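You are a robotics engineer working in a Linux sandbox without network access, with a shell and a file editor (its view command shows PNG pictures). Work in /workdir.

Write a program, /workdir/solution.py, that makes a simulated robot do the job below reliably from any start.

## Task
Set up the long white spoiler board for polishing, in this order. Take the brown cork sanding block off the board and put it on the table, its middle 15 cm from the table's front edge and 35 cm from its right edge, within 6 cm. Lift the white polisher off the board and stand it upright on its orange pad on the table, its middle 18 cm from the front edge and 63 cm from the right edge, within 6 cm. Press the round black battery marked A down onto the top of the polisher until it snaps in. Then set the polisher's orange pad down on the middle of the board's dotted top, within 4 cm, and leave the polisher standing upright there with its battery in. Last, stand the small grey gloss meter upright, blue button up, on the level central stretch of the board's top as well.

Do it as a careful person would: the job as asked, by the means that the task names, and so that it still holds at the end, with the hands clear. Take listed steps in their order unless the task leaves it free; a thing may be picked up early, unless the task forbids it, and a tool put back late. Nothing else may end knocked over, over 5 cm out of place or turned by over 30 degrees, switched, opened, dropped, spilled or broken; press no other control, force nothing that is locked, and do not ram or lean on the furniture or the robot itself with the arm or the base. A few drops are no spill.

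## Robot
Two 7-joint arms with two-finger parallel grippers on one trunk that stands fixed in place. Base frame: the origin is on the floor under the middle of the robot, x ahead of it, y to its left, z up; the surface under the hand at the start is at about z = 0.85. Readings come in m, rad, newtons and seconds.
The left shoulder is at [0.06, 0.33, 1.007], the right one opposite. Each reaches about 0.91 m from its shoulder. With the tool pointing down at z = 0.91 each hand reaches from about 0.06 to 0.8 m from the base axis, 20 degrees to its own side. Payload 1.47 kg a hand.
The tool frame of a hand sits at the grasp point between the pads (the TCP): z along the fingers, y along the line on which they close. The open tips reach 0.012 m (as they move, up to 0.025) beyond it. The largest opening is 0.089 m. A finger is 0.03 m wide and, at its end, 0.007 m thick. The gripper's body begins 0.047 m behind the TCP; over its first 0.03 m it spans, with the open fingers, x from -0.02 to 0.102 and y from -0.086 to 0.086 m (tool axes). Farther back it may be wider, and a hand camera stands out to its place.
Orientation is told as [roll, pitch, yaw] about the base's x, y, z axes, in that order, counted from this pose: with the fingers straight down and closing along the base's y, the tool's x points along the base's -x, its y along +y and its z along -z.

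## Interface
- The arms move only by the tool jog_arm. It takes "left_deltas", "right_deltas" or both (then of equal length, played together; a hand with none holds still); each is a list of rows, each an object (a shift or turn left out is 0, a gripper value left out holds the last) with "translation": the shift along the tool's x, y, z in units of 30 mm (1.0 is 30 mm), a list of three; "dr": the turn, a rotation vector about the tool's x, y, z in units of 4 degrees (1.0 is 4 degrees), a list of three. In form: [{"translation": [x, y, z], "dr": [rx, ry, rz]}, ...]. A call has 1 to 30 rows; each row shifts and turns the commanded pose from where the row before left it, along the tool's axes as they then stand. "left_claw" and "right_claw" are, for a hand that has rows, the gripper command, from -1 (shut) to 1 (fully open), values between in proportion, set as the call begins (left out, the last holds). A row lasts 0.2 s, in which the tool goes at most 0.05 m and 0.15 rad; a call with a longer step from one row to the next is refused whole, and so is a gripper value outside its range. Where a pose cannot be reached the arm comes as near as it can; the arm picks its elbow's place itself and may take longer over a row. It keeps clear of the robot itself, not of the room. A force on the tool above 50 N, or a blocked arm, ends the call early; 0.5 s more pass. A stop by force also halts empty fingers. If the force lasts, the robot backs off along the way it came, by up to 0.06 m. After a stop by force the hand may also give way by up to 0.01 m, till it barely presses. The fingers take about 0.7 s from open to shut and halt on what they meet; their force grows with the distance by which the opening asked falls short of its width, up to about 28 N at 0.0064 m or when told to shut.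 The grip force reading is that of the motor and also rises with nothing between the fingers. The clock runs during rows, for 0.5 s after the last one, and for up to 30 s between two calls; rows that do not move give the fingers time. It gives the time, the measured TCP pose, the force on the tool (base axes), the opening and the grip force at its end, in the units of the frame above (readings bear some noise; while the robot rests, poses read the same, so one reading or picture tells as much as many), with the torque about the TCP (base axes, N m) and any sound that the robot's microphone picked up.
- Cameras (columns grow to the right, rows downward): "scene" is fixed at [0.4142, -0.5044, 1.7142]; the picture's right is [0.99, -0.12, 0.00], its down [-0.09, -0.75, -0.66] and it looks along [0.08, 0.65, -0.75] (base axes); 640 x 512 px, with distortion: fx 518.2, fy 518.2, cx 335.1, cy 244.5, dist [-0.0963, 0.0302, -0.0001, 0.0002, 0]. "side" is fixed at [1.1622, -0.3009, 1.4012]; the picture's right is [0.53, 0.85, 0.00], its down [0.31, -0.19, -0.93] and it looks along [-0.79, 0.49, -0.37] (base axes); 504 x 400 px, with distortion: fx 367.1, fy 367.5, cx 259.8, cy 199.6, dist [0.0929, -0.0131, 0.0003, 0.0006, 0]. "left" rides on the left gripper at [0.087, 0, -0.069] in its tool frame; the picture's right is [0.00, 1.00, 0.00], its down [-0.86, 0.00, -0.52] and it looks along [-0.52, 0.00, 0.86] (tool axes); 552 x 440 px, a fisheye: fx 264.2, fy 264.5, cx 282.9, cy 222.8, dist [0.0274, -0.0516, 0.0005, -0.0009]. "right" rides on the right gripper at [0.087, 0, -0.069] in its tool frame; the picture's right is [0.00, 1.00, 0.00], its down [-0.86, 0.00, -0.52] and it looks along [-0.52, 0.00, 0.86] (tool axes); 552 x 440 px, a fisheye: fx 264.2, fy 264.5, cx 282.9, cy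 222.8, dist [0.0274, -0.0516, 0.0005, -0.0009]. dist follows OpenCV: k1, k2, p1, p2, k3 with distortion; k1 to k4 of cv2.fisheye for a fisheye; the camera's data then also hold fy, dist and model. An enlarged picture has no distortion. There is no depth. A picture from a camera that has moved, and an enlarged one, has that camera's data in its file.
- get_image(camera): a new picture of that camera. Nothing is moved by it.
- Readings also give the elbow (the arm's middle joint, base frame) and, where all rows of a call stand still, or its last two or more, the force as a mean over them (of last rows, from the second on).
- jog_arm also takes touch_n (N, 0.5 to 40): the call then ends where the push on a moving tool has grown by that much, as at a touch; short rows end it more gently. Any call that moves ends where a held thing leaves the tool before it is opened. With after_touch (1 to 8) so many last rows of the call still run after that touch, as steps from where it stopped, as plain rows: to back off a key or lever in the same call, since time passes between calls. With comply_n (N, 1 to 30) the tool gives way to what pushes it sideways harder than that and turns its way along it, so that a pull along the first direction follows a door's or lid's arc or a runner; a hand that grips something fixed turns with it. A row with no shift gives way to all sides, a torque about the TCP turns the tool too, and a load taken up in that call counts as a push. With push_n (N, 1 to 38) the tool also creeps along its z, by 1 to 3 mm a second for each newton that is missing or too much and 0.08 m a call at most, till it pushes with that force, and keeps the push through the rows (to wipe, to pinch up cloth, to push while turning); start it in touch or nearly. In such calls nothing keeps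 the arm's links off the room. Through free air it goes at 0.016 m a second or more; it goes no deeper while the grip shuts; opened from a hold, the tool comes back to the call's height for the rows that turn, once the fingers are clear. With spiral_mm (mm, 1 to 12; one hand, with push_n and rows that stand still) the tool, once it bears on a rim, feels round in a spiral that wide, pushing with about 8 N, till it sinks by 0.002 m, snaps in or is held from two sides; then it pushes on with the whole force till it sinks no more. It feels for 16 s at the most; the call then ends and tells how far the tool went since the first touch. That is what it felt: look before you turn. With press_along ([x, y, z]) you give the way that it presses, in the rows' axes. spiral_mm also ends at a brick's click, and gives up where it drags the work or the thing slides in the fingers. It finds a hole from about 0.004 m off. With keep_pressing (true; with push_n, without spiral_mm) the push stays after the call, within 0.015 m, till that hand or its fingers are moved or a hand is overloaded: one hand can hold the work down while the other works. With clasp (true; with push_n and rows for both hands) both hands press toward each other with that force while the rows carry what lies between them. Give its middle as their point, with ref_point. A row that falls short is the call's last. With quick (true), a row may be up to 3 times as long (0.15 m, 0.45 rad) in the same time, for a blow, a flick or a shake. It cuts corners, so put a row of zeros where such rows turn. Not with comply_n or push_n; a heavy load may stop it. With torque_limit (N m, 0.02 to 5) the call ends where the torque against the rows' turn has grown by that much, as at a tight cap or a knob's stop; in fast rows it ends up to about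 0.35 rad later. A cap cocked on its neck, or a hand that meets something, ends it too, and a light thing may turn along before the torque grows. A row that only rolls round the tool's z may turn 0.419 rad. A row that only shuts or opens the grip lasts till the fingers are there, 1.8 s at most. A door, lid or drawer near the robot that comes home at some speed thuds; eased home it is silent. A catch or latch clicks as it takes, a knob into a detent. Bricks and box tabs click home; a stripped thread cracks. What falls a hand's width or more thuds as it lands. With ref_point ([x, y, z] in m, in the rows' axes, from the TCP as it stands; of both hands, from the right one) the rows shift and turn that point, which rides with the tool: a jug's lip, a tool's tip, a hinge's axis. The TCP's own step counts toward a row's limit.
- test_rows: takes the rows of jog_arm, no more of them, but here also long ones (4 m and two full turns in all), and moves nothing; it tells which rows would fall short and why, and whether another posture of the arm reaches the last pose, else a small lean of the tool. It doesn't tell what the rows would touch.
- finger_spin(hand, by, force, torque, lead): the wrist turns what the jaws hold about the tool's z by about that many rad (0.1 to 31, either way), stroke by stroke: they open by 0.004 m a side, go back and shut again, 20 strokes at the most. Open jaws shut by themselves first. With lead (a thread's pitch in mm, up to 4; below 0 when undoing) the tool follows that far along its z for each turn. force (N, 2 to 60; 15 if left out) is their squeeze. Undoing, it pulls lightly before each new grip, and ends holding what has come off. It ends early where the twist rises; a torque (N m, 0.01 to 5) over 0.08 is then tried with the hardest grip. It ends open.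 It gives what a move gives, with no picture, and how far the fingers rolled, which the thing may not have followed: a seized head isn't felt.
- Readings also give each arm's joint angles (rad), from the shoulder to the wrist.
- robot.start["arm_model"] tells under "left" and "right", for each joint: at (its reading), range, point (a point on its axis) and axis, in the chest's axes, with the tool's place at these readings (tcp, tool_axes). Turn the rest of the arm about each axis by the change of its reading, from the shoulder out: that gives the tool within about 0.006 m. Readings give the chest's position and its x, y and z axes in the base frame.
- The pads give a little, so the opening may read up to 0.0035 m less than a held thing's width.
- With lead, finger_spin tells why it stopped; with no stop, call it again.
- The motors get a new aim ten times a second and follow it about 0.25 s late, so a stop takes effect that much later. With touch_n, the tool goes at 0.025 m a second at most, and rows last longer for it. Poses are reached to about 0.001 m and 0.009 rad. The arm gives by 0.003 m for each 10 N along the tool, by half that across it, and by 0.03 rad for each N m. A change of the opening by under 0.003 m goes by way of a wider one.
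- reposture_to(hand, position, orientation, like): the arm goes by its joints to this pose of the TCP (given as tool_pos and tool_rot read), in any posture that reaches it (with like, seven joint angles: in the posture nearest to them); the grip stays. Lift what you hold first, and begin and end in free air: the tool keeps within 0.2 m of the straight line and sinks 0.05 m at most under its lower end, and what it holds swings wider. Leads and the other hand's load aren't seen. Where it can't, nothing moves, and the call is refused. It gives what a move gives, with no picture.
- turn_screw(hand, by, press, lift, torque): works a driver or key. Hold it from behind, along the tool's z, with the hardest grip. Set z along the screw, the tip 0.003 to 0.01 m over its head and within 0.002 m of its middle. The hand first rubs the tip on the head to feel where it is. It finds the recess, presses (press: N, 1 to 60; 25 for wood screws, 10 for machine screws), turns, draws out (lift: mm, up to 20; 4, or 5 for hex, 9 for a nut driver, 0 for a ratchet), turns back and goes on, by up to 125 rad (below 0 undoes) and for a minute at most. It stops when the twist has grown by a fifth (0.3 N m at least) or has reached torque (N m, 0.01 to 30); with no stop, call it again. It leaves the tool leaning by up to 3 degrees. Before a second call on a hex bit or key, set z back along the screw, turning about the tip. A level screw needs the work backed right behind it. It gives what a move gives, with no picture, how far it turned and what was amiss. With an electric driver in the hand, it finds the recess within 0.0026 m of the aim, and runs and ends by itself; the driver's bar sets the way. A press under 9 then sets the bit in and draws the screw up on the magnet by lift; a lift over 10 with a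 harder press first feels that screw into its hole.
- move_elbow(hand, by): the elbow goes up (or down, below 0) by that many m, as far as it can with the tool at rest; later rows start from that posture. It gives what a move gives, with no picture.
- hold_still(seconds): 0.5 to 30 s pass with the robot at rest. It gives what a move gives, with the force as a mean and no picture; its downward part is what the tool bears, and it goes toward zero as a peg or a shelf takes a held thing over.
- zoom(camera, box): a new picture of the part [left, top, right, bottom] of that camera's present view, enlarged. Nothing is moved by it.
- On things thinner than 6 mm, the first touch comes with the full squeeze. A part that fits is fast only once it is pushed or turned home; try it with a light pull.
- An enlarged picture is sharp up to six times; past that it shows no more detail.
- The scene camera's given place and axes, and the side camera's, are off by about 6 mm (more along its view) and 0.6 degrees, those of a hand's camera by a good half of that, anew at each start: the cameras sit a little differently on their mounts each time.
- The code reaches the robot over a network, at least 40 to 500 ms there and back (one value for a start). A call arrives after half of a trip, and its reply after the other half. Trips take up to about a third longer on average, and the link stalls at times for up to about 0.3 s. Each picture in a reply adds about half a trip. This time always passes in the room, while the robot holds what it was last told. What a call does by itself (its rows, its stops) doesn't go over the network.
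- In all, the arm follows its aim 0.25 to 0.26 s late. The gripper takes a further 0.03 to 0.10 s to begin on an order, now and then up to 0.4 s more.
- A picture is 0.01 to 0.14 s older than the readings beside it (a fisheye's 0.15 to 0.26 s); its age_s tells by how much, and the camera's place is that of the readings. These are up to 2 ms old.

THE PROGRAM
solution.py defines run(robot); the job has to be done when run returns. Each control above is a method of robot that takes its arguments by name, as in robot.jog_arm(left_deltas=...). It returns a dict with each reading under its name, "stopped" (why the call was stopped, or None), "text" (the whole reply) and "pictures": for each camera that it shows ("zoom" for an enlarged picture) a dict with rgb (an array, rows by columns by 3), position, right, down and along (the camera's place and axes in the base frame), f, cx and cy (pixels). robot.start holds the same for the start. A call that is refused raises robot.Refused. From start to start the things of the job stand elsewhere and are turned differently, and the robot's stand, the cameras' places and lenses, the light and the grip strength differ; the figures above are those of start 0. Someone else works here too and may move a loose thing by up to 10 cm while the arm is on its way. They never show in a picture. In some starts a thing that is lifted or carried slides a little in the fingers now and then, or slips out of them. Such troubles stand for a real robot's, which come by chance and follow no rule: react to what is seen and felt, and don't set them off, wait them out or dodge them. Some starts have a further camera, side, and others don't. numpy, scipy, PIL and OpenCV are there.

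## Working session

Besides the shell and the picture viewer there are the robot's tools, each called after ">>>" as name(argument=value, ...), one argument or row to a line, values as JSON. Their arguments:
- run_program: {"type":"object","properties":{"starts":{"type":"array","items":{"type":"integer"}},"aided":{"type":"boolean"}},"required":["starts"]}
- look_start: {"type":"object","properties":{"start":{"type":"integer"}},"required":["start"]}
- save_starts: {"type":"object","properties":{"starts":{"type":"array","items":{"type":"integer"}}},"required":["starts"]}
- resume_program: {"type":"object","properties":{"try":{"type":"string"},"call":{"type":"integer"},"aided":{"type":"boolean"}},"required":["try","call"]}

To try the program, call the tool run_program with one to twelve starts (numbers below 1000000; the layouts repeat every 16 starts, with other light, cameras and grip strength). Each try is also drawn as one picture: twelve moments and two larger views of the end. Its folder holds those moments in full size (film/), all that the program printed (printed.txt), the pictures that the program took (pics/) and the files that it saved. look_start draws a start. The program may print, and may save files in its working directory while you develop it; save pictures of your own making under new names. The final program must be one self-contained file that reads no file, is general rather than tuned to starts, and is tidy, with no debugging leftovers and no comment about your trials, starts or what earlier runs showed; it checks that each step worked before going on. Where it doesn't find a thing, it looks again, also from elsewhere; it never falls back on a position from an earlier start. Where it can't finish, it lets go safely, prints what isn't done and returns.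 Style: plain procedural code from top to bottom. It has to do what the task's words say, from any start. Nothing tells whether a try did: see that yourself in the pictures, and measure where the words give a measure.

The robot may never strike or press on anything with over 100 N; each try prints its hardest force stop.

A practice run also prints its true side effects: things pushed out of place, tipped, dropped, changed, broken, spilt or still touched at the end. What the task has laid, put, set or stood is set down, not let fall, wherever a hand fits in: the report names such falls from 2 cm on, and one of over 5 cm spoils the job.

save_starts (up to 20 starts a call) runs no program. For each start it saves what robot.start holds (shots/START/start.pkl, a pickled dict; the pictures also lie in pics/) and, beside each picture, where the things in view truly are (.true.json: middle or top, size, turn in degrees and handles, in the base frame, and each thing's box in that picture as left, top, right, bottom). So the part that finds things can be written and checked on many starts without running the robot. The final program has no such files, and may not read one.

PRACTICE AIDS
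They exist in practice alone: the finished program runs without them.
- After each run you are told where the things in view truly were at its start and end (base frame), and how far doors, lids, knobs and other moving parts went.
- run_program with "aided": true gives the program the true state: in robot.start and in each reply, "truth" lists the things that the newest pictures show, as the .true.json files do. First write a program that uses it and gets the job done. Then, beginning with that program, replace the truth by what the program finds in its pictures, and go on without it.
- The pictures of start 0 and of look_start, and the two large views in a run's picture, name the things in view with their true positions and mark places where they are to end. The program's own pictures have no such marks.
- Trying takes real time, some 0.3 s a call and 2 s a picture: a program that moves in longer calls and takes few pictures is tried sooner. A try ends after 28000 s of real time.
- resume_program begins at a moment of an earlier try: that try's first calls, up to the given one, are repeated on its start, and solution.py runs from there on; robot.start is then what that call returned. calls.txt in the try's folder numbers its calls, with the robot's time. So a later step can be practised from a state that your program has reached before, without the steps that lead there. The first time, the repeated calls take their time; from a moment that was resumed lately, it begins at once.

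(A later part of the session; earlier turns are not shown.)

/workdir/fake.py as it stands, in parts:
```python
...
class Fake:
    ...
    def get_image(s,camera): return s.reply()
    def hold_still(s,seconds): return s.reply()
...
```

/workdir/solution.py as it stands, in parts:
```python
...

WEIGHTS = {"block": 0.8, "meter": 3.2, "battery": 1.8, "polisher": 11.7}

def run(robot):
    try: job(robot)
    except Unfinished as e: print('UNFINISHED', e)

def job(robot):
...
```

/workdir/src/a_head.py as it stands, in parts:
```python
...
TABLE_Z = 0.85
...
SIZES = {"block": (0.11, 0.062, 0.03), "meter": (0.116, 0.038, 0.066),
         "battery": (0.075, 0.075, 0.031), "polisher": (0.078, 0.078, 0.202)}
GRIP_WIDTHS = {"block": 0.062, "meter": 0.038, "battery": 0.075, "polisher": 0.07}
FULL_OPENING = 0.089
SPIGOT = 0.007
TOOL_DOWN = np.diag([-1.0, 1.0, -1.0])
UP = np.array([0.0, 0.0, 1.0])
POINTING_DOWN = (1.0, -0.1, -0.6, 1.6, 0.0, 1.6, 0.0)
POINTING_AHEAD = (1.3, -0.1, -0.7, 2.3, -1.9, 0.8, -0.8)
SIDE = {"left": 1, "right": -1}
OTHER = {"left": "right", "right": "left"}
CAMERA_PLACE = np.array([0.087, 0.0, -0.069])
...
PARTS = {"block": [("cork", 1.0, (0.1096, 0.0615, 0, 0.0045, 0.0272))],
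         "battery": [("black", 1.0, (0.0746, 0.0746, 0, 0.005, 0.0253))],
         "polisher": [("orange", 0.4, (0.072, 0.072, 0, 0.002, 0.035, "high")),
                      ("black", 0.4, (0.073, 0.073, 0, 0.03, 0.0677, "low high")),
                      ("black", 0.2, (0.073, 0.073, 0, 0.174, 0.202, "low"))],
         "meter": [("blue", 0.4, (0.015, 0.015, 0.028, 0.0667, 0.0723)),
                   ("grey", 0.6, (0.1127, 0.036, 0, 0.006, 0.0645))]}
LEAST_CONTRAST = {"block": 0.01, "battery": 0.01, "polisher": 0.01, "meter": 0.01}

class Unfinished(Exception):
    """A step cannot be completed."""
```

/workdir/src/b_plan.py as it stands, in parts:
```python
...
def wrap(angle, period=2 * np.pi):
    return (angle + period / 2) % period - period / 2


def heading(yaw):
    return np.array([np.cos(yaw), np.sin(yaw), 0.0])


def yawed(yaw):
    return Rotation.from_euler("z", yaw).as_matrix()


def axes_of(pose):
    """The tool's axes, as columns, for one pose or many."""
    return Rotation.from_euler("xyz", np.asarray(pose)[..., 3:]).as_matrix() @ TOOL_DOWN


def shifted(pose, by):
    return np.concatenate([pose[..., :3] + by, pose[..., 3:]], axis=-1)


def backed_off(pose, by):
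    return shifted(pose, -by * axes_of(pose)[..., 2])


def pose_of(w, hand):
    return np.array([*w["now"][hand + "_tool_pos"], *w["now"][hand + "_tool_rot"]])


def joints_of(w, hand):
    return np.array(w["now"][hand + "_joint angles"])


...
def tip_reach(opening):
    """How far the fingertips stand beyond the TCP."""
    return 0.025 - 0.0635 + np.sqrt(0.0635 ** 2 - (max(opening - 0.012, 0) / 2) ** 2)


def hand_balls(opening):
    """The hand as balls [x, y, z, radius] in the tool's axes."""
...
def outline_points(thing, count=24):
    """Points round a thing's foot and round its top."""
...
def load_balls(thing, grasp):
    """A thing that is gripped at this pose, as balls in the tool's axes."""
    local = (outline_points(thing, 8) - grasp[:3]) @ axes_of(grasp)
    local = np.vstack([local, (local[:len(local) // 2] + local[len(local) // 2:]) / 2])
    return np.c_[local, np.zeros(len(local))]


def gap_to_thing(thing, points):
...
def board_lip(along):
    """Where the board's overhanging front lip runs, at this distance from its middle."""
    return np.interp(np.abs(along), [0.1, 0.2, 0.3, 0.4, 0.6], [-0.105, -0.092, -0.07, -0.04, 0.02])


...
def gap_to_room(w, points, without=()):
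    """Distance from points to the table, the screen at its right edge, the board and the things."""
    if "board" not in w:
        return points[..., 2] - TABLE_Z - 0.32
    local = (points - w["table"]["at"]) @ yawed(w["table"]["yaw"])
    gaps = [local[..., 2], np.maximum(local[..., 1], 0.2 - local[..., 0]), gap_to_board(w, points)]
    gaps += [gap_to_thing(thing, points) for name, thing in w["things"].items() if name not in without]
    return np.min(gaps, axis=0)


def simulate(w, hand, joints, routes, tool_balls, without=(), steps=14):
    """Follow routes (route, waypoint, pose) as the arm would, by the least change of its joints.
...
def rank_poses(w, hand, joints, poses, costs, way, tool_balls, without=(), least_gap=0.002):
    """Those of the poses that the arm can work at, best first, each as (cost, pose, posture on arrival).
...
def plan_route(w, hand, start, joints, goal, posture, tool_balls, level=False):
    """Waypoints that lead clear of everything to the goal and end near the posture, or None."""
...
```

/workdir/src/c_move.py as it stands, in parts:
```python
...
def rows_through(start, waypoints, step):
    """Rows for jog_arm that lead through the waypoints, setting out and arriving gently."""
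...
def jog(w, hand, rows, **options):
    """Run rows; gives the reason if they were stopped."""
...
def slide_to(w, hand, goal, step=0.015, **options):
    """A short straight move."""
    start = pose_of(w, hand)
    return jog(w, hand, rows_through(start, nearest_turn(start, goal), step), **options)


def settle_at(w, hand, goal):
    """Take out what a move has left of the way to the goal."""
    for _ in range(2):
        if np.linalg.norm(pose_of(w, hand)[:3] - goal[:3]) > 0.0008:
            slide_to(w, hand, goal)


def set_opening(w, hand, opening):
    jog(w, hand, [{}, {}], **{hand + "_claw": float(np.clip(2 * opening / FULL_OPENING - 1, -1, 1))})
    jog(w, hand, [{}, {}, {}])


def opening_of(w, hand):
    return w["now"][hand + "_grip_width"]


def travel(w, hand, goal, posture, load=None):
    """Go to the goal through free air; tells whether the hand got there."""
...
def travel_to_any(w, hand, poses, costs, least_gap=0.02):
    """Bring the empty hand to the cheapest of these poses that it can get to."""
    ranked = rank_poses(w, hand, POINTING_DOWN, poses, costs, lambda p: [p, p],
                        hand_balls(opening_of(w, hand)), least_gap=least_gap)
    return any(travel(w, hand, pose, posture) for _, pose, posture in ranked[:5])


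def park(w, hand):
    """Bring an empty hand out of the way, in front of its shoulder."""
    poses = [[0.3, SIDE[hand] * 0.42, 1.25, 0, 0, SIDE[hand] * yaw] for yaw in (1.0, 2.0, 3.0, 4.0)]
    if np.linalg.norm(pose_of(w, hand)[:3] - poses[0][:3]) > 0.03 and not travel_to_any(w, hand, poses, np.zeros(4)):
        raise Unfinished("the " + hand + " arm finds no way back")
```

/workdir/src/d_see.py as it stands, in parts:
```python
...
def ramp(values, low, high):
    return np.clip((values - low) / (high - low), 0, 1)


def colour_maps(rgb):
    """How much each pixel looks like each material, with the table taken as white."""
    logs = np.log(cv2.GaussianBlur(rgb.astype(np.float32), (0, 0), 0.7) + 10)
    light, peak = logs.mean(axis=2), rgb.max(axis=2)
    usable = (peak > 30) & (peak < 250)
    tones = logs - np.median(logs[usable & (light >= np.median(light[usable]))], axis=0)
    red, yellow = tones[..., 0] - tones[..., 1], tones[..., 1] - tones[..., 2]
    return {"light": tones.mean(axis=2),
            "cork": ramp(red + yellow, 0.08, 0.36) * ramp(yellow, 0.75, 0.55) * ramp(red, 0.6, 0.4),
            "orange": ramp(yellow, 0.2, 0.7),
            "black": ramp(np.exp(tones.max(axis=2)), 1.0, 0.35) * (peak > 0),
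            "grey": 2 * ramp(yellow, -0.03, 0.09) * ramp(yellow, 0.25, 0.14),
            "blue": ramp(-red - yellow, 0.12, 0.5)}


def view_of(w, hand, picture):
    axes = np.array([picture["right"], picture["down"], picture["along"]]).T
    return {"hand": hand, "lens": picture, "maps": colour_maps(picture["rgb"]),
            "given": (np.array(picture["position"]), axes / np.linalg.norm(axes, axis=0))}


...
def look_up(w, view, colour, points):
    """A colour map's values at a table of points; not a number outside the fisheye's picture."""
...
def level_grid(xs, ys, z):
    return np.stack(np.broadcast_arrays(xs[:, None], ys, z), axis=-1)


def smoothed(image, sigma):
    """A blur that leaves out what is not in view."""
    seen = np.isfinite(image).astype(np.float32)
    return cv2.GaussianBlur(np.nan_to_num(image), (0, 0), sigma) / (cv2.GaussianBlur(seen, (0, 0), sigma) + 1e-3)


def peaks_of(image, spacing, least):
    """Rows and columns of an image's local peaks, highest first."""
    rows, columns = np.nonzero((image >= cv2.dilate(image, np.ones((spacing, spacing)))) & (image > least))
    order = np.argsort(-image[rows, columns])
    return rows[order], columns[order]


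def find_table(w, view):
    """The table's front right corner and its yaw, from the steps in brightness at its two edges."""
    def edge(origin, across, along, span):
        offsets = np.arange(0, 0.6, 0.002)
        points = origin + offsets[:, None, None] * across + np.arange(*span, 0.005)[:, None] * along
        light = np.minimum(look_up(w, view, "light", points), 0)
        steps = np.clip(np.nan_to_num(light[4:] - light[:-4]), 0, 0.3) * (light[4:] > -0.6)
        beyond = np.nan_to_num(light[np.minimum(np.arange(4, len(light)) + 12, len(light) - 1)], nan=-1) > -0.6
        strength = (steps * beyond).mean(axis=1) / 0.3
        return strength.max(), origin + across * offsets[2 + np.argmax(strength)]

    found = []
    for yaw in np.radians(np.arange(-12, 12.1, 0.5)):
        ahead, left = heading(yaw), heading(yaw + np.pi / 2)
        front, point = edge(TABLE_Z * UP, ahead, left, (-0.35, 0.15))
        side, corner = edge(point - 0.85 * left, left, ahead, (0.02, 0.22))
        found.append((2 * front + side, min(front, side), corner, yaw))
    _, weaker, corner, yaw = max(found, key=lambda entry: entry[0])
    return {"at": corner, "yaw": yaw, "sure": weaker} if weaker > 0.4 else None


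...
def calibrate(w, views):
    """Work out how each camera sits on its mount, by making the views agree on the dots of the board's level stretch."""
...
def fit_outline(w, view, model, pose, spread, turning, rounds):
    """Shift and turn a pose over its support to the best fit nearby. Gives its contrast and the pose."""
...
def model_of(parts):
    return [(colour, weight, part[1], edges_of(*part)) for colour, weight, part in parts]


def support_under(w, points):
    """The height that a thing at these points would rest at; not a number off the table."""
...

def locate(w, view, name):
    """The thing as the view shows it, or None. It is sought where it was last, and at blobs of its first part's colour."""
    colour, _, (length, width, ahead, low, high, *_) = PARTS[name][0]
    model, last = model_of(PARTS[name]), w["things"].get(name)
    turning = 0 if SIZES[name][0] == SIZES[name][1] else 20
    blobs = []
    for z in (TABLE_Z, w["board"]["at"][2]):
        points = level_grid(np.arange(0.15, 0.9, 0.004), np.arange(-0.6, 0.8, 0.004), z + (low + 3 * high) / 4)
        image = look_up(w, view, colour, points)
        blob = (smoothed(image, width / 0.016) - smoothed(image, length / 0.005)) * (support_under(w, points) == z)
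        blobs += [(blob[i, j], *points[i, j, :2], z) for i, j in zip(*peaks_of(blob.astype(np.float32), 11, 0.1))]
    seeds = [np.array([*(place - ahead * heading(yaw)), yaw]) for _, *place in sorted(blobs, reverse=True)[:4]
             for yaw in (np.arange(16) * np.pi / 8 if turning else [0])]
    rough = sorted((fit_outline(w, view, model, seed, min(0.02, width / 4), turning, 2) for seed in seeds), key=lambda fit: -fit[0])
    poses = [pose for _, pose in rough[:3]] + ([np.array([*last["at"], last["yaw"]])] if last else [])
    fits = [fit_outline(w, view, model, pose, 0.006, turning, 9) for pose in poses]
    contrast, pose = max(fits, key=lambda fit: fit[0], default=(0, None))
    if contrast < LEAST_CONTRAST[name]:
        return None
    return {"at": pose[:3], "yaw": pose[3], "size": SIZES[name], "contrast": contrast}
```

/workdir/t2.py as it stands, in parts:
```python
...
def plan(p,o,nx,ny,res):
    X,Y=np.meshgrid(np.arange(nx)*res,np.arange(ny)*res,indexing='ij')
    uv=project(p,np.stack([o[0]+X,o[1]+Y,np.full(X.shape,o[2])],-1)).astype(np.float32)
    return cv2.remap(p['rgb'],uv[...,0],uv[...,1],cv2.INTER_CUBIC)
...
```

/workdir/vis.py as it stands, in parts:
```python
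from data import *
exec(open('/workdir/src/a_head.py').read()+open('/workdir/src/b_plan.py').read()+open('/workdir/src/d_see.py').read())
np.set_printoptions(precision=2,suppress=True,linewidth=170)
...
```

View /workdir/m.png

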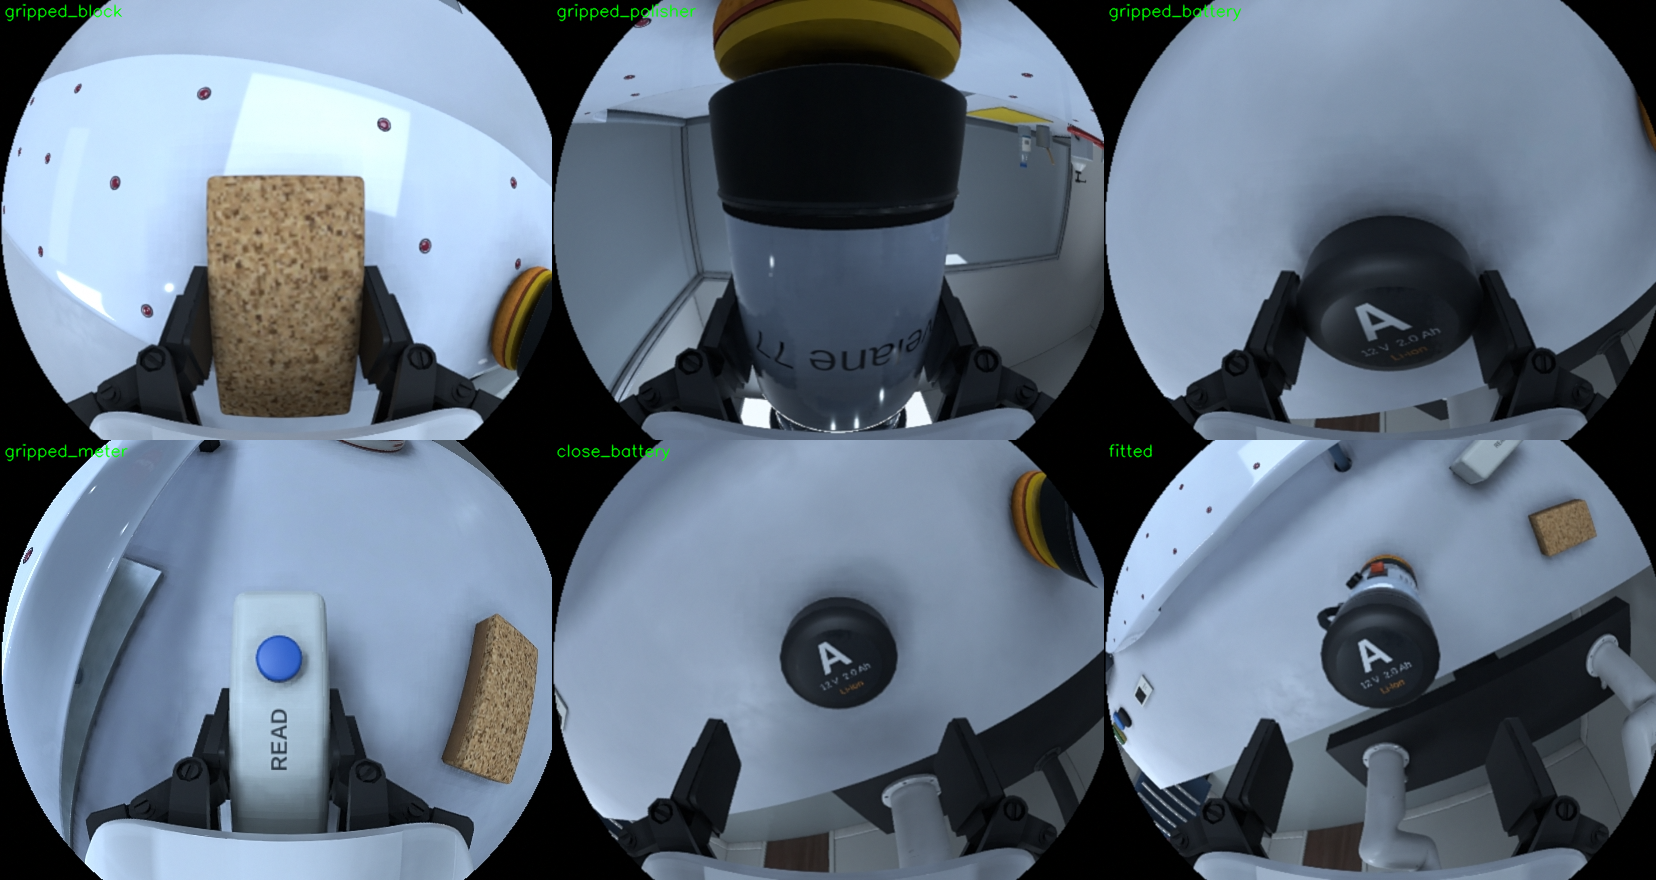

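```bash
cd /workdir; cp src/e_job.py exp/e_job_aided.py; cp src/d_truth.py exp/; cp solution.py exp/aided_v2.py
python - <<'E'
s=open('src/a_head.py').read()
s=s.replace('''LEAST_CONTRAST = {"block": 0.01, "battery": 0.01, "polisher": 0.01, "meter": 0.01}''','''LEAST_CONTRAST = {"block": 0.6, "battery": 0.45, "polisher": 0.35, "meter": 0.45, "cup": 0.5}''')
s=s.replace('''                   ("grey", 0.6, (0.1127, 0.036, 0, 0.006, 0.0645))]}''','''                   ("grey", 0.6, (0.1127, 0.036, 0, 0.006, 0.0645))],
         "cup": [("black", 1.0, (0.073, 0.073, 0, 0.174, 0.202, "low"))]}''')
s=s.replace('''FULL_OPENING = 0.089
SPIGOT = 0.007
''','''WEIGHTS = {"block": 0.8, "meter": 3.2, "battery": 1.8, "polisher": 11.7}
SWITCH_HEIGHT = 0.118
SPIGOT = 0.007
HOVER = 0.05
FULL_OPENING = 0.089
''')
open('src/a_head.py','w').write(s)

s=open('src/b_plan.py').read()
s=s.replace('''    if "board" not in w:
        return points[..., 2] - TABLE_Z - 0.32''','''    if not w["mapped"]:
        return points[..., 2] - TABLE_Z - 0.32''')
s=s.replace('''    """A thing that is gripped at this pose, as balls in the tool's axes."""
    local = (outline_points(thing, 8) - grasp[:3]) @ axes_of(grasp)
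    local = np.vstack([local, (local[:len(local) // 2] + local[len(local) // 2:]) / 2])
    return''','''    """A thing that is gripped at this pose, as balls in the tool's axes, with room for it to slide down."""
    foot, top = np.split(outline_points(thing, 8), 2)
    local = (np.vstack([foot - 0.02 * UP, (foot + top) / 2, top]) - grasp[:3]) @ axes_of(grasp)
    return''')
open('src/b_plan.py','w').write(s)

s=open('src/c_move.py').read()
s='\n'.join(l for l in s.split('\n') if 'ASTRAY' not in l)
open('src/c_move.py','w').write(s)

s=open('src/d_see.py').read()
s=s.replace('def view_of(w, hand, picture):','def view_of(hand, picture):')
s=s.replace('''            "orange": ramp(yellow, 0.2, 0.7),
''','''            "orange": ramp(yellow, 0.2, 0.7),
            "red": ramp(red, 0.3, 0.8),
''')
s=s.replace(', "sure": weaker}','}')
i=s.index('def locate(')
s=s[:i]+'''def mark_contrast(w, view, battery_foot):
    """How much brighter than the black around it the letter on a battery's top is."""
    span = np.arange(-0.014, 0.0141, 0.001)
    light = look_up(w, view, "light", battery_foot + level_grid(span, span, SIZES["battery"][2]))
    return np.ptp(np.percentile(np.nan_to_num(light, nan=-3), [30, 92]))


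def fit_near(w, view, name, pose, spread=0.006, rounds=9):
    length, width = PARTS[name][-1][2][:2]
    return fit_outline(w, view, model_of(PARTS[name]), pose, spread, 0 if length == width else 20, rounds)


def locate(w, view, name, last=None):
    """The contrast and the pose of a thing in the view, or None.

    It is sought where it was last, and at blobs of its first part's colour on the table and the board.
    """
    colour, _, (length, width, ahead, low, high, *_) = PARTS[name][0]
    blobs = []
    for z in (TABLE_Z, w["board"]["at"][2]):
        points = level_grid(np.arange(0.15, 0.9, 0.004), np.arange(-0.6, 0.8, 0.004), z + (low + 3 * high) / 4)
        image = look_up(w, view, colour, points)
        blob = (smoothed(image, width / 0.016) - smoothed(image, length / 0.005)) * (support_under(w, points) == z)
        blobs += [(blob[i, j], *points[i, j, :2], z) for i, j in zip(*peaks_of(blob.astype(np.float32), 11, 0.1))]
    yaws = np.arange(16) * np.pi / 8 if name in ("block", "meter") else [0]
    seeds = [np.r_[place - ahead * heading(yaw), yaw] for _, *place in sorted(blobs, reverse=True)[:4] for yaw in yaws]
    rough = sorted((fit_near(w, view, name, seed, min(0.02, width / 4), 2) for seed in seeds), key=lambda fit: -fit[0])
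    poses = [pose for _, pose in rough[:3]] + ([np.r_[last["at"], last["yaw"]]] if last else [])
    fits = [fit_near(w, view, name, pose) for pose in poses]
    fits = [(contrast, pose) for contrast, pose in fits if contrast > LEAST_CONTRAST[name]
            and (name != "battery" or mark_contrast(w, view, pose[:3]) > 0.3)]
    return max(fits, key=lambda fit: fit[0], default=None)


def switch_bearing(w, views):
    """Which way the polisher's red switch faces, or None where no view shows it."""
    bearings = np.radians(np.arange(0, 360, 3))
    outward = np.array([heading(bearing) for bearing in bearings])
    axis = w["things"]["polisher"]["at"] + SWITCH_HEIGHT * UP
    points = axis + 0.039 * outward[:, None] + np.linspace(-0.006, 0.006, 5)[:, None] * UP
    redness = np.zeros(len(bearings))
    for view in views:
        toward = (view["given"][0] - axis) * [1, 1, 0]
        facing = outward @ toward > 0.4 * np.linalg.norm(toward)
        redness = np.fmax(redness, look_up(w, view, "red", points).mean(axis=1) * facing)
    if redness.max() < 0.4:
        return None
    x, y, _ = np.maximum(redness - 0.5 * redness.max(), 0) @ outward
    return np.arctan2(y, x)


'''
open('src/d_see.py','w').write(s)
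E
cat > src/d_look.py <<'E'
# ---------------------------------------------------------------- looking about

def take_view(w, hand):
    w["now"] = w["robot"].hold_still(seconds=0.5)
    return view_of(hand, w["robot"].get_image(camera=hand)["pictures"][hand])


def look_at(w, hand, point, distance, facing, pitch=0.0):
    """A view of the point, with the hand's yaw and pitch as near to those given as the arm allows."""
    poses = np.array([[0, 0, 0, 0, tilt, facing + turn] for tilt in (-0.55, -0.3, 0, 0.3, 0.55)
                      for turn in np.radians(range(-150, 181, 30))])
    poses[:, :3] = point - axes_of(poses) @ (CAMERA_PLACE + distance * np.array([-0.3, 0, 0.95]))
    travel_to_any(w, hand, poses, 2 * np.abs(poses[:, 4] - pitch) + 2 * np.abs(poses[:, 5] - facing))
    return take_view(w, hand)


def point_in(frame, ahead, left):
    return frame["at"] + yawed(frame["yaw"]) @ [ahead, left, 0]


def notice(w, views, name):
    """Bring a thing's place up to date from the view that shows it best; tells whether any does."""
    key = "polisher" if name == "cup" else name
    fits = [fit for view in views if (fit := locate(w, view, name, w["things"].get(key)))]
    if fits:
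        pose = max(fits, key=lambda fit: fit[0])[1]
        thing = {"yaw": 0.0, "size": SIZES[key], **w["things"].get(key, {}), "at": pose[:3]}
        w["things"][key] = {**thing, "yaw": pose[3]} if name in ("block", "meter") else thing
    return bool(fits)


def map_room(w, views):
    """Find the table, the board and the things; tells whether all that stands tall is known."""
    for name, finder in (("table", find_table), ("board", find_board)):
        found = next((frame for view in views if (frame := finder(w, view))), w.get(name))
        if found is None:
            return False
        w[name] = found
    for name in SIZES:
        notice(w, views, name)
    return "polisher" in w["things"]


def survey(w):
    """Look the room over from high up, then from behind the board to put the cameras right."""
    views = []
    for hand, x, y, z, pitch in (("right", 0.36, -0.25, 1.27, 0.0), ("left", 0.46, 0.2, 1.27, -0.35),
                                 ("right", 0.32, -0.36, 1.33, 0.15), ("left", 0.42, 0.33, 1.33, -0.3),
                                 ("left", 0.44, 0.06, 1.33, -0.3), ("right", 0.3, -0.2, 1.36, -0.1)):
        poses = [[x, y, z, 0, pitch, yaw] for yaw in (0, 0.3, -0.3, 0.6, -0.6)]
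        travel_to_any(w, hand, poses, np.abs(poses)[:, 5])
        views.append(take_view(w, hand))
        if len(views) > 1 and map_room(w, views):
            break
    else:
        raise Unfinished("the table, the board or the polisher is not to be seen")
    w["mapped"] = True
    for hand, along in (("right", -0.3), ("left", 0.08)):
        park(w, OTHER[hand])
        views.append(look_at(w, hand, point_in(w["board"], -0.03, along), 0.28, np.pi, 0.3))
    calibrate(w, views)
    map_room(w, views)
    # The polisher's yaw is the way to come at it for the pads to miss its switch and the dial beside it.
    # A switch that no view shows is on the far side.
    w["things"]["polisher"]["yaw"] = (switch_bearing(w, views) or 0.0) + np.radians(30)


def find(w, hand, name):
    """Look for a thing from here, then round its last place, then all over the table and the board."""
    if notice(w, [take_view(w, hand)], name):
        return
    last = [w["things"][name]["at"]] if name in w["things"] else []
    places = [(hand, point, facing) for point in last for facing in (0, np.pi / 2, -np.pi / 2)]
    for side in (hand, OTHER[hand]):
        places += [(side, point_in(w["table"], 0.17, 0.63 + SIDE[side] * along), 0) for along in (0.05, 0.35)]
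        places += [(side, point_in(w["board"], 0, SIDE[side] * 0.17), 0)]
    for side, point, facing in places:
        park(w, OTHER[side])
        if notice(w, [look_at(w, side, point, 0.4, facing)], name):
            park(w, OTHER[hand])
            return
    raise Unfinished(f"the {name} is not to be seen standing on the table or the board")


E
cat > src/e_job.py <<'E'
# ---------------------------------------------------------------- choosing grasps

def grasps_for(name, thing, reach):
    """Grasp poses at most reach from the thing's middle, their costs, and the opening to come with."""
    width = GRIP_WIDTHS[name]
    if name == "polisher":
        turns = np.radians(np.arange(-20, 21, 5))
        poses = [[*(thing["at"] + SWITCH_HEIGHT * UP - 0.002 * heading(yaw)), 0, np.radians(-75), yaw]
                 for yaw in thing["yaw"] + turns]
        return poses, 2 * np.abs(turns), FULL_OPENING
    if name == "battery":
        place = thing["at"] + (SPIGOT + 0.005 + tip_reach(width)) * UP
        return [[*place, 0, 0, yaw] for yaw in np.radians(range(0, 360, 30))], np.zeros(12), FULL_OPENING
    poses, costs = [], []
    tips = (0.006,) if name == "block" else (0.022, 0.036, 0.05)
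    for yaw, pitch, roll, along, tip in itertools.product(
            (thing["yaw"], thing["yaw"] + np.pi), np.radians([0, -15, 15, -30, 30, -42, 42]),
            np.radians([0, -10, 10]), np.linspace(-reach, reach, 5), tips):
        height = tip + tip_reach(width) * np.cos(pitch) + 0.015 * abs(np.sin(pitch)) + width / 2 * abs(np.sin(roll))
        place = thing["at"] + height * UP + (along + 0.01 * np.sin(pitch)) * heading(yaw)
        poses.append([*place, roll, pitch, yaw])
        costs.append(0.8 * abs(pitch) + 6 * abs(roll) + 40 * abs(along) + 45 * (tip - tips[0]))
    return poses, costs, FULL_OPENING if name == "block" else 0.052


def way_to_grasp(name, grasp):
    """The waypoints from in front of a thing to the grasp."""
    if name == "polisher":
        return [shifted(backed_off(grasp, 0.075), 0.01 * UP), shifted(backed_off(grasp, 0.05), 0.007 * UP), grasp]
    return [shifted(backed_off(grasp, 0.04), 0.035 * UP), backed_off(grasp, 0.03), grasp]


def way_up(w, thing, grasp):
    """The waypoints of a lift. A thing close before the board is first drawn out from under the lip."""
    local = (outline_points(thing) - w["board"]["at"]) @ yawed(w["board"]["yaw"])
    under = (local[:, 0] - board_lip(local[:, 1])).max() + 0.025 if local[:, 2].min() < -0.05 else 0
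    out = -max(under, 0) * heading(w["board"]["yaw"])
    return [shifted(grasp, 0.003 * UP), shifted(grasp, 0.005 * UP + out), shifted(grasp, HOVER * UP + out)]


def way_to_release(name, release):
    """The waypoints of setting a thing down: from above, down, and away without it.

    The battery comes in from the side, so that the camera first looks past it into the polisher's cup.
    """
    above = shifted(release, HOVER * UP)
    aside = [shifted(above, -0.065 * axes_of(release)[..., 0])] if name == "battery" else []
    return [*aside, above, *way_to_grasp(name, release)[::-1]]


def moved_with(pose, thing, spot):
    """Where a pose of the hand goes when the thing goes to the spot."""
    turn = spot["yaw"] - thing["yaw"]
    return np.array([*(spot["at"] + yawed(turn) @ (pose[:3] - thing["at"])), *pose[3:5], pose[5] + turn])


def rank_releases(w, hand, hold, joints, spots):
    """Releases at those of the spots that have room for the thing and the hand, best first."""
    name, thing = hold["name"], hold["thing"]
    without = (name, "polisher") if spots[0]["at"][2] > w["board"]["at"][2] + 0.01 else (name,)
    poses, costs = [], []
    for spot in spots:
        points = outline_points({**thing, **spot})
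        gaps = [gap_to_thing(other, points).min() for key, other in w["things"].items() if key not in without]
        if min(gaps + [1]) > 0.012:
            # The gripped thing lines up with the pads, so the hand lets go of it without roll.
            poses.append(moved_with(hold["grasp"], thing, spot) * [1, 1, 1, 0, 1, 1])
            costs.append(spot["cost"] + 30 * (0.05 - min(gaps + [0.05])))
    if not poses:
        return []
    return rank_poses(w, hand, joints, poses, costs, lambda p: way_to_release(name, p),
                      hand_balls(hold["opening"]), without)


def plan_grasp(w, hand, name, spots, reach):
    """The best hold from which the thing can be carried to one of the spots, or None."""
    thing = w["things"][name]
    poses, costs, opening = grasps_for(name, thing, reach)
    ranked = rank_poses(w, hand, POINTING_AHEAD if name == "polisher" else POINTING_DOWN, poses, costs,
                        lambda p: way_to_grasp(name, p), hand_balls(opening))
    plans, tried = [], set()
    for cost, grasp, posture in ranked:
        kind = tuple(grasp[4:].round(2))
        if kind in tried or sum(plan[0] < cost for plan in plans) >= 3:
            continue
        tried.add(kind)
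        hold = {"name": name, "thing": thing, "grasp": grasp, "posture": posture, "opening": opening}
        way = np.stack(way_to_grasp(name, grasp) + way_up(w, thing, grasp))
        trail, margins, _ = simulate(w, hand, posture, way[None], None, steps=3)
        if margins.min() > 0.1:
            for more, release, last in rank_releases(w, hand, hold, trail[0, -1], spots)[:1]:
                plans.append((cost + more, hold, way, trail[0, -1], way_to_release(name, release)[0], last))
    emptied = {**w, "things": {key: other for key, other in w["things"].items() if key != name}}
    for _, hold, way, lifted, above, last in sorted(plans, key=lambda plan: plan[0])[:6]:
        balls = np.vstack([hand_balls(GRIP_WIDTHS[name]), load_balls(thing, hold["grasp"])])
        if (plan_route(emptied, hand, way[-1], lifted, above, last, balls, level=True) is not None
                and plan_route(w, hand, pose_of(w, hand), joints_of(w, hand), way[0], hold["posture"],
                               hand_balls(opening)) is not None):
            return hold
    return None


# ---------------------------------------------------------------- picking up and setting down

def is_holding(w, hand, name):
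    return abs(opening_of(w, hand) - GRIP_WIDTHS[name]) < 0.009 and w["now"][hand + "_gripper_force"] > 5


def has_moved(before, after):
    return np.linalg.norm(after["at"] - before["at"]) > 0.012 or abs(wrap(after["yaw"] - before["yaw"], np.pi)) > 0.15


def stays_put(w, view, name):
    thing = w["things"][name]
    contrast, pose = fit_near(w, view, name, np.r_[thing["at"], thing["yaw"]])
    return contrast > 0.17 and not has_moved(thing, {"at": pose[:3], "yaw": pose[3]})


def close_in(w, hand, hold):
    """Bring the open fingers round the thing, watching and feeling for it; tells whether they got there.

    The views from very near are poor, so what they doubt is settled by another look from the first waypoint.
    """
    name, planned = hold["name"], hold["thing"]
    for watchful in (True, False):
        find(w, hand, name)
        thing = w["things"][name]
        turn = wrap(thing["yaw"] - planned["yaw"], np.pi)
        way = way_to_grasp(name, moved_with(hold["grasp"], planned, {**thing, "yaw": planned["yaw"] + turn}))
        if has_moved(planned, thing) or np.linalg.norm(pose_of(w, hand)[:3] - way[0][:3]) > 0.03:
            return False
        settle_at(w, hand, way[0])
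        for count, pose in enumerate(way[1:], 1):
            if (slide_to(w, hand, pose, 0.004, touch_n=2.5 if name == "polisher" else 4)
                    or watchful and not stays_put(w, take_view(w, hand), name)):
                for back in way[:count][::-1]:
                    slide_to(w, hand, back, 0.012)
                break
        else:
            settle_at(w, hand, way[-1])
            return True
    return False


def let_go(w, hand, hold):
    """Open the fingers and draw them clear, and note where the thing has been left."""
    pose = pose_of(w, hand)
    turn = pose[5] - hold["grasp"][5]
    at = pose[:3] - yawed(turn) @ (hold["grasp"][:3] - hold["thing"]["at"])
    at[2] = np.fmax(support_under(w, at), TABLE_Z)
    w["things"][hold["name"]] = {**hold["thing"], "at": at, "yaw": hold["thing"]["yaw"] + turn}
    set_opening(w, hand, hold["opening"])
    w["held"] = None
    for back in way_to_grasp(hold["name"], pose)[1::-1]:
        slide_to(w, hand, back, 0.012)


def is_lost(w, hand, hold):
    """Tells whether the thing has left the fingers. If so, it is found again."""
    if is_holding(w, hand, hold["name"]):
        return False
    print(f"The {hold['name']} is not in the fingers; looking for it again.")
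    let_go(w, hand, hold)
    find(w, hand, hold["name"])
    return True


def pick_up(w, hand, hold):
    """Grip the thing as planned and lift it; tells whether it is in the hand."""
    name = hold["name"]
    set_opening(w, hand, hold["opening"])
    if not travel(w, hand, way_to_grasp(name, hold["grasp"])[0], hold["posture"]) or not close_in(w, hand, hold):
        return False
    hold.update(grasp=pose_of(w, hand), thing=w["things"].pop(name))
    w["held"] = (hand, hold)
    set_opening(w, hand, 0)
    if is_holding(w, hand, name):
        rows = rows_through(pose_of(w, hand), np.stack(way_up(w, hold["thing"], hold["grasp"])), 0.005)
        jog(w, hand, rows, touch_n=WEIGHTS[name] + 6)
    return not is_lost(w, hand, hold)


def carry(w, hand, hold, spots):
    """Bring the held thing over one of the spots. Gives the pose to release it at, or None."""
    for _, release, posture in rank_releases(w, hand, hold, joints_of(w, hand), spots)[:6]:
        above = way_to_release(hold["name"], release)[0]
        arrived = travel(w, hand, above, posture, load_balls(hold["thing"], hold["grasp"]))
        if not is_holding(w, hand, hold["name"]):
            break
        if arrived:
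            return release
    return None


def set_down(w, hand, hold, spots):
    """Stand the held thing at one of the spots, or else back where it came from, and look how it stands."""
    name = hold["name"]
    for choice in (spots, [{**hold["thing"], "cost": 0}]):
        release = carry(w, hand, hold, choice)
        landed = release is not None and slide_to(w, hand, shifted(release, -0.02 * UP), 0.002,
                                                  touch_n=WEIGHTS[name] + 3)
        if is_lost(w, hand, hold):
            return
        if landed:
            let_go(w, hand, hold)
            find(w, hand, name)
            return
    raise Unfinished(f"there is no way to set the {name} down")


def spots_round(frame, middle, radius, yaws):
    """Spots within a radius of a middle that is given in the table's or the board's frame."""
    offsets = [np.zeros(3)] + [r * heading(a) for r in (radius / 2, radius) for a in np.arange(8) * np.pi / 4]
    return [{"at": point_in(frame, *middle) + offset, "yaw": frame["yaw"] + yaw, "cost": 40 * np.linalg.norm(offset)}
            for offset in offsets for yaw in np.radians(yaws)]


def take(w, hands, name, spots):
    """Pick the thing up with the first hand that can bring it to one of the spots. Gives the hand and the hold.

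    A thing that stands too awkwardly for that is first shifted to open ground.
    """
    open_ground = spots_round(w["table"], (0.22, 0.52 if hands[0] == "right" else 0.82), 0.08, range(0, 360, 45))
    for _ in range(8):
        if name not in w["things"]:
            find(w, hands[0], name)
        for hand, (aim, reach) in itertools.product(hands, ((spots, 0.02), (open_ground, 0.038))):
            park(w, OTHER[hand])
            hold = plan_grasp(w, hand, name, aim, reach)
            if hold:
                break
        else:
            raise Unfinished(f"neither hand can take the {name} from where it stands")
        if pick_up(w, hand, hold):
            if aim is spots:
                return hand, hold
            set_down(w, hand, hold, aim)
    raise Unfinished(f"the {name} could not be picked up")


# ---------------------------------------------------------------- the job

def stands_at(w, name, goal):
    if name not in w["things"]:
        return False
    off = (w["things"][name]["at"] - point_in(goal["frame"], *goal["middle"])) @ yawed(goal["frame"]["yaw"])
    return abs(off[2]) < 0.01 and np.linalg.norm(off[:2] / goal["within"]) < 1


def bring(w, hands, name, goal):
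    """Move a thing till it is seen standing at its goal."""
    for _ in range(5):
        set_down(w, *take(w, hands, name, goal["spots"]), goal["spots"])
        if stands_at(w, name, goal):
            return
    raise Unfinished(f"the {name} does not come to stand at its place")


def spots_in_cup(w):
    at = w["things"]["polisher"]["at"] + (SIZES["polisher"][2] - SPIGOT) * UP
    return [{"at": at, "yaw": yaw, "cost": 0} for yaw in np.radians(range(0, 360, 30))]


def line_up(w, hand, hold):
    """Bring the held battery over the cup as it is seen from above. Gives the pose of its seat, or None."""
    for _ in range(3):
        before = w["things"]["polisher"]
        release = carry(w, hand, hold, spots_in_cup(w))
        if release is None or not notice(w, [take_view(w, hand)], "cup"):
            return None
        if not has_moved(before, w["things"]["polisher"]):
            seat = shifted(release, w["things"]["polisher"]["at"] - before["at"])
            slide_to(w, hand, shifted(seat, HOVER * UP))
            slide_to(w, hand, shifted(seat, 0.025 * UP), 0.006)
            settle_at(w, hand, shifted(seat, 0.025 * UP))
            return seat if is_holding(w, hand, "battery") else None
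    return None


def is_fast(w, hand):
    """Pull lightly on the battery, by less than the polisher weighs; tells whether it holds."""
    start = pose_of(w, hand)
    for _ in range(12):
        jog(w, hand, rows_through(start, shifted(start, 0.003 * UP), 0.003) + [{}] * 3)
        if w["now"][hand + "_mean force"][2] < -5:
            return True
        if pose_of(w, hand)[2] > start[2] + 0.014:
            break
    return False


def press_in(w, hand, seat):
    """Lower the battery into the cup and press it home; tells whether it has snapped in."""
    for search in ({}, {"spiral_mm": 4}):
        if not slide_to(w, hand, shifted(seat, -0.01 * UP), 0.001, touch_n=3) or not is_holding(w, hand, "battery"):
            return False
        jog(w, hand, [{}] * 8, push_n=20, **search)
        if is_fast(w, hand):
            jog(w, hand, [{}] * 5, push_n=1)
            return True
    return False


def fit_battery(w):
    for _ in range(5):
        hand, hold = take(w, ("left", "right"), "battery", spots_in_cup(w))
        seat = line_up(w, hand, hold)
        if seat is not None and press_in(w, hand, seat):
            let_go(w, hand, hold)
            del w["things"]["battery"]
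            w["things"]["polisher"]["size"] = np.add(SIZES["polisher"], (SIZES["battery"][2] - SPIGOT) * UP)
            return
        if not is_lost(w, hand, hold):
            if seat is not None:
                slide_to(w, hand, shifted(seat, HOVER * UP), 0.006)
            set_down(w, hand, hold, [{**hold["thing"], "cost": 0}])
        find(w, hand, "polisher")
    raise Unfinished("the battery does not snap in")


def goal_round(frame, middle, tolerance, radius, yaws):
    return {"frame": frame, "middle": middle, "within": tolerance - 0.01,
            "spots": spots_round(frame, middle, radius, yaws)}


def meter_goal(w):
    """Lengthwise on the level stretch, clear of the polisher in its middle."""
    spots = [{"at": point_in(w["board"], ahead, side * along), "yaw": w["board"]["yaw"] + np.radians(yaw + flip),
              "cost": 20 * abs(ahead) + 10 * abs(along - 0.16) + (90 - yaw) / 40 + side}
             for ahead, side, along, yaw, flip in itertools.product(
                 (0, -0.012), (-1, 1), (0.14, 0.16, 0.18), (90, 70, 50), (0, 180))]
    return {"frame": w["board"], "middle": (0, 0), "within": (0.055, 0.23), "spots": spots}


def check_all(w, goals):
    """Look the finished work over, and put right what no longer stands at its goal."""
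    for name, (hands, goal) in goals.items():
        park(w, OTHER[hands[0]])
        view = look_at(w, hands[0], w["things"][name]["at"] + w["things"][name]["size"][2] * UP, 0.3, 0)
        if not notice(w, [view], name):
            find(w, hands[0], name)
        if not stands_at(w, name, goal):
            bring(w, hands, name, goal)


def give_up(w):
    """Lower whatever is held till it rests, let go of it and draw the arms back."""
    if w["held"]:
        hand, hold = w["held"]
        if is_holding(w, hand, hold["name"]):
            drop = pose_of(w, hand)[2] - hold["grasp"][2] + hold["thing"]["at"][2] - TABLE_Z + 0.01
            slide_to(w, hand, shifted(pose_of(w, hand), -drop * UP), 0.003, touch_n=WEIGHTS[hold["name"]] + 3)
        let_go(w, hand, hold)
    for hand in SIDE:
        park(w, hand)


def run(robot):
    w = {"robot": robot, "now": robot.start, "arms": robot.start["arm_model"], "mapped": False,
         "mounts": {hand: np.zeros(6) for hand in SIDE}, "things": {}, "held": None}
    left_first, right_first = ("left", "right"), ("right", "left")
    to_do = ["block on the table", "polisher on the table", "battery in the polisher",
             "polisher on the board", "meter on the board", "last check"]
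    try:
        survey(w)
        block_goal = goal_round(w["table"], (0.15, 0.35), 0.06, 0.035, range(0, 360, 45))
        bring(w, left_first, "block", block_goal)
        to_do.pop(0)
        bring(w, left_first, "polisher", goal_round(w["table"], (0.18, 0.63), 0.06, 0.035, range(-60, 16, 15)))
        to_do.pop(0)
        fit_battery(w)
        to_do.pop(0)
        polisher_goal = goal_round(w["board"], (0, 0), 0.04, 0.01, range(-45, 31, 15))
        bring(w, left_first, "polisher", polisher_goal)
        to_do.pop(0)
        bring(w, right_first, "meter", meter_goal(w))
        to_do.pop(0)
        check_all(w, {"meter": (right_first, meter_goal(w)), "block": (right_first, block_goal),
                      "polisher": (left_first, polisher_goal)})
        to_do.pop(0)
        park(w, "left")
        print("The board is set up for polishing.")
    except (Unfinished, robot.Refused) as trouble:
        print(f"Stopped: {trouble}. Not done: {', '.join(to_do) or 'drawing the arms back'}.")
        try:
            give_up(w)
        except (Unfinished, robot.Refused) as trouble:
            print(f"The arms stay where they are: {trouble}.")
E
cat > src/z_dev.py <<'E'


# ================= DEV HOOKS
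import pickle, time
_N = {"block": "sanding block", "meter": "gloss meter", "battery": "battery pack", "polisher": "rotary polisher", "cup": "rotary polisher"}
_S = {"n": 0, "truth": None, "tag": ""}
VERBOSE = False
def _true(name):
    T = {t["name"]: t for t in _S["truth"] or []}
    if _N[name] not in T: return None
    t = T[_N[name]]; at = np.array([*t["centre"][:2], t["foot_top_z"][0]]); yaw = np.radians(t["yaw"])
    if _N[name] == "rotary polisher": at += yawed(yaw) @ np.array([0.0078, 0.0006, -0.031]); yaw = wrap(yaw + np.radians(109))
    return at, yaw, t["tilt"]
def _log(*a):
    open("dev.log", "a").write(" ".join(str(x) for x in a) + "\n")
def take_view(w, hand):
    import sys
    w["now"] = w["robot"].hold_still(seconds=0.5)
    r = w["robot"].get_image(camera=hand)
    _S["truth"] = r.get("truth"); _S["n"] += 1
    tag = sys._getframe(1).f_code.co_name + "-" + sys._getframe(2).f_code.co_name
    now = {k: v for k, v in w["now"].items() if k not in ("pictures", "truth")}
    pickle.dump({"pic": r["pictures"][hand], "truth": r.get("truth"), "tag": tag, "hand": hand, "now": now, "things": w["things"], "board": w.get("board"), "table": w.get("table"), "mounts": w["mounts"], "held": w["held"]}, open("view_%03d_%s.pkl" % (_S["n"], tag), "wb"))
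    _log("view", _S["n"], tag, hand, "t=%.0f" % w["now"]["t"], pose_of(w, hand).round(3))
    return view_of(hand, r["pictures"][hand])
def _wrap(name, show):
    f = globals()[name]
    def g(*a, **k):
        r = f(*a, **k); show(r, *a, **k); return r
    globals()[name] = g
def _notice(r, w, views, name):
    key = "polisher" if name == "cup" else name; t = _true(name); th = w["things"].get(key)
    _log("  notice", name, r, th and th["at"].round(4), th and round(np.degrees(th["yaw"])), "err", None if t is None or not r else ((th["at"] - t[0]) * 1000).round(1), None if t is None or not r else round(np.degrees(wrap(th["yaw"] - t[1], np.pi)), 1), "tilt", t and t[2])
_wrap("notice", _notice)
_wrap("locate", lambda r, w, v, name, last=None: _log("   locate", name, r and round(r[0], 2)))
_wrap("stays_put", lambda r, w, v, name: r or _log("  DOUBT", name))
_wrap("switch_bearing", lambda r, *a: _log("switch", r and np.degrees(r).round(0)))
_wrap("map_room", lambda r, w, v: _log("map", r, w.get("table"), w.get("board")))
_wrap("plan_grasp", lambda r, w, hand, name, spots, reach: _log("plan" if r else "NOPLAN", hand, name, reach, r and r["grasp"].round(3)))
_wrap("travel", lambda r, w, hand, goal, posture, load=None: r or _log("NOTRAVEL", hand, goal.round(3), w["now"]["stopped"], pose_of(w, hand).round(3)))
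_wrap("travel_to_any", lambda r, w, hand, poses, *a, **k: r or _log("NOANY", hand, np.round(poses[0], 2)))
_wrap("jog", lambda r, w, hand, rows, **k: (r or w["now"].get("heard")) and _log("  jog", k, (r or "")[:60], w["now"].get("heard"), pose_of(w, hand)[:3].round(4), w["now"][hand + "_contact_force"], opening_of(w, hand)))
_wrap("is_fast", lambda r, w, hand: _log("fast" if r else "NOTFAST", pose_of(w, hand)[:3].round(4)))
_wrap("line_up", lambda r, w, hand, hold: _log("seat" if r is not None else "NOSEAT", r is not None and r.round(4)))
_wrap("calibrate", lambda r, w, v: _log("mounts", {h: (m * 1000).round(1).tolist() for h, m in w["mounts"].items()}))
E
cat > build.sh <<'E'
#!/bin/sh
cd /workdir
cat src/a_head.py src/b_plan.py src/c_move.py src/d_see.py src/d_look.py src/e_job.py > solution.py
[ "$1" = dev ] && cat src/z_dev.py >> solution.py
python -c "import solution" && wc -l solution.py
E
chmod +x build.sh; ./build.sh dev; python --version; tail -c 200 src/b_plan.py | cat -A | tail -4; tail -c 100 src/c_move.py | cat -A | tail -4
```

```text
1169 solution.py
Python 3.13.15
                return routes[np.argmin(costs), 1:]$
    return None$
$
$
(w, hand, poses, np.zeros(4)):$
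        raise Unfinished("the " + hand + " arm finds no way back")$
$
$
```

>>> run_program(
  starts=[121],
  aided=true,
)

```text
start 121: the program ran to its end; ended at 438 s after 174 calls; force stops 0; side effects: none; picture: runs/011_start121/film.png
truly, at the start (base frame, m): sanding block middle [0.72, 0.184, 0.975], turned 13.0 degrees; front table strip top [0.44, 0.43, 0.85], turned -90.0 degrees; rotary polisher middle [0.73, 0.011, 1.077], turned -121.0 degrees; spoiler top top [0.755, 0.19, 0.96], turned -90.0 degrees; gloss meter middle [0.6, -0.127, 0.883], turned -66.0 degrees
truly, at the end (base frame, m): sanding block middle [0.456, -0.2, 0.865], turned 0.0 degrees; front table strip top [0.44, 0.43, 0.85], turned -90.0 degrees; rotary polisher middle [0.746, 0.176, 1.076], turned -99.0 degrees; spoiler top top [0.755, 0.19, 0.96], turned -90.0 degrees; gloss meter middle [0.745, 0.011, 0.993], turned 70.0 degrees
truly, parts that move: read button slides from 0 (shut) to 3 (open) mm: -0 at the start, -0 to -0 on the way, -0 at the end; polisher switch slides from 0 (shut) to 10 (open) mm: -0 at the start, -0 to -0 on the way, -0 at the end; yellow backing plate turns from 0 (shut) to 360 (open) degrees: 0 at the start, 0 to 1.5 on the way, 1.2 at the end; speed dial turns from 0 (shut) to 100 (open) degrees: 50 at the start, 50 to 50 on the way, 50 at the end
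The board is set up for polishing.
```

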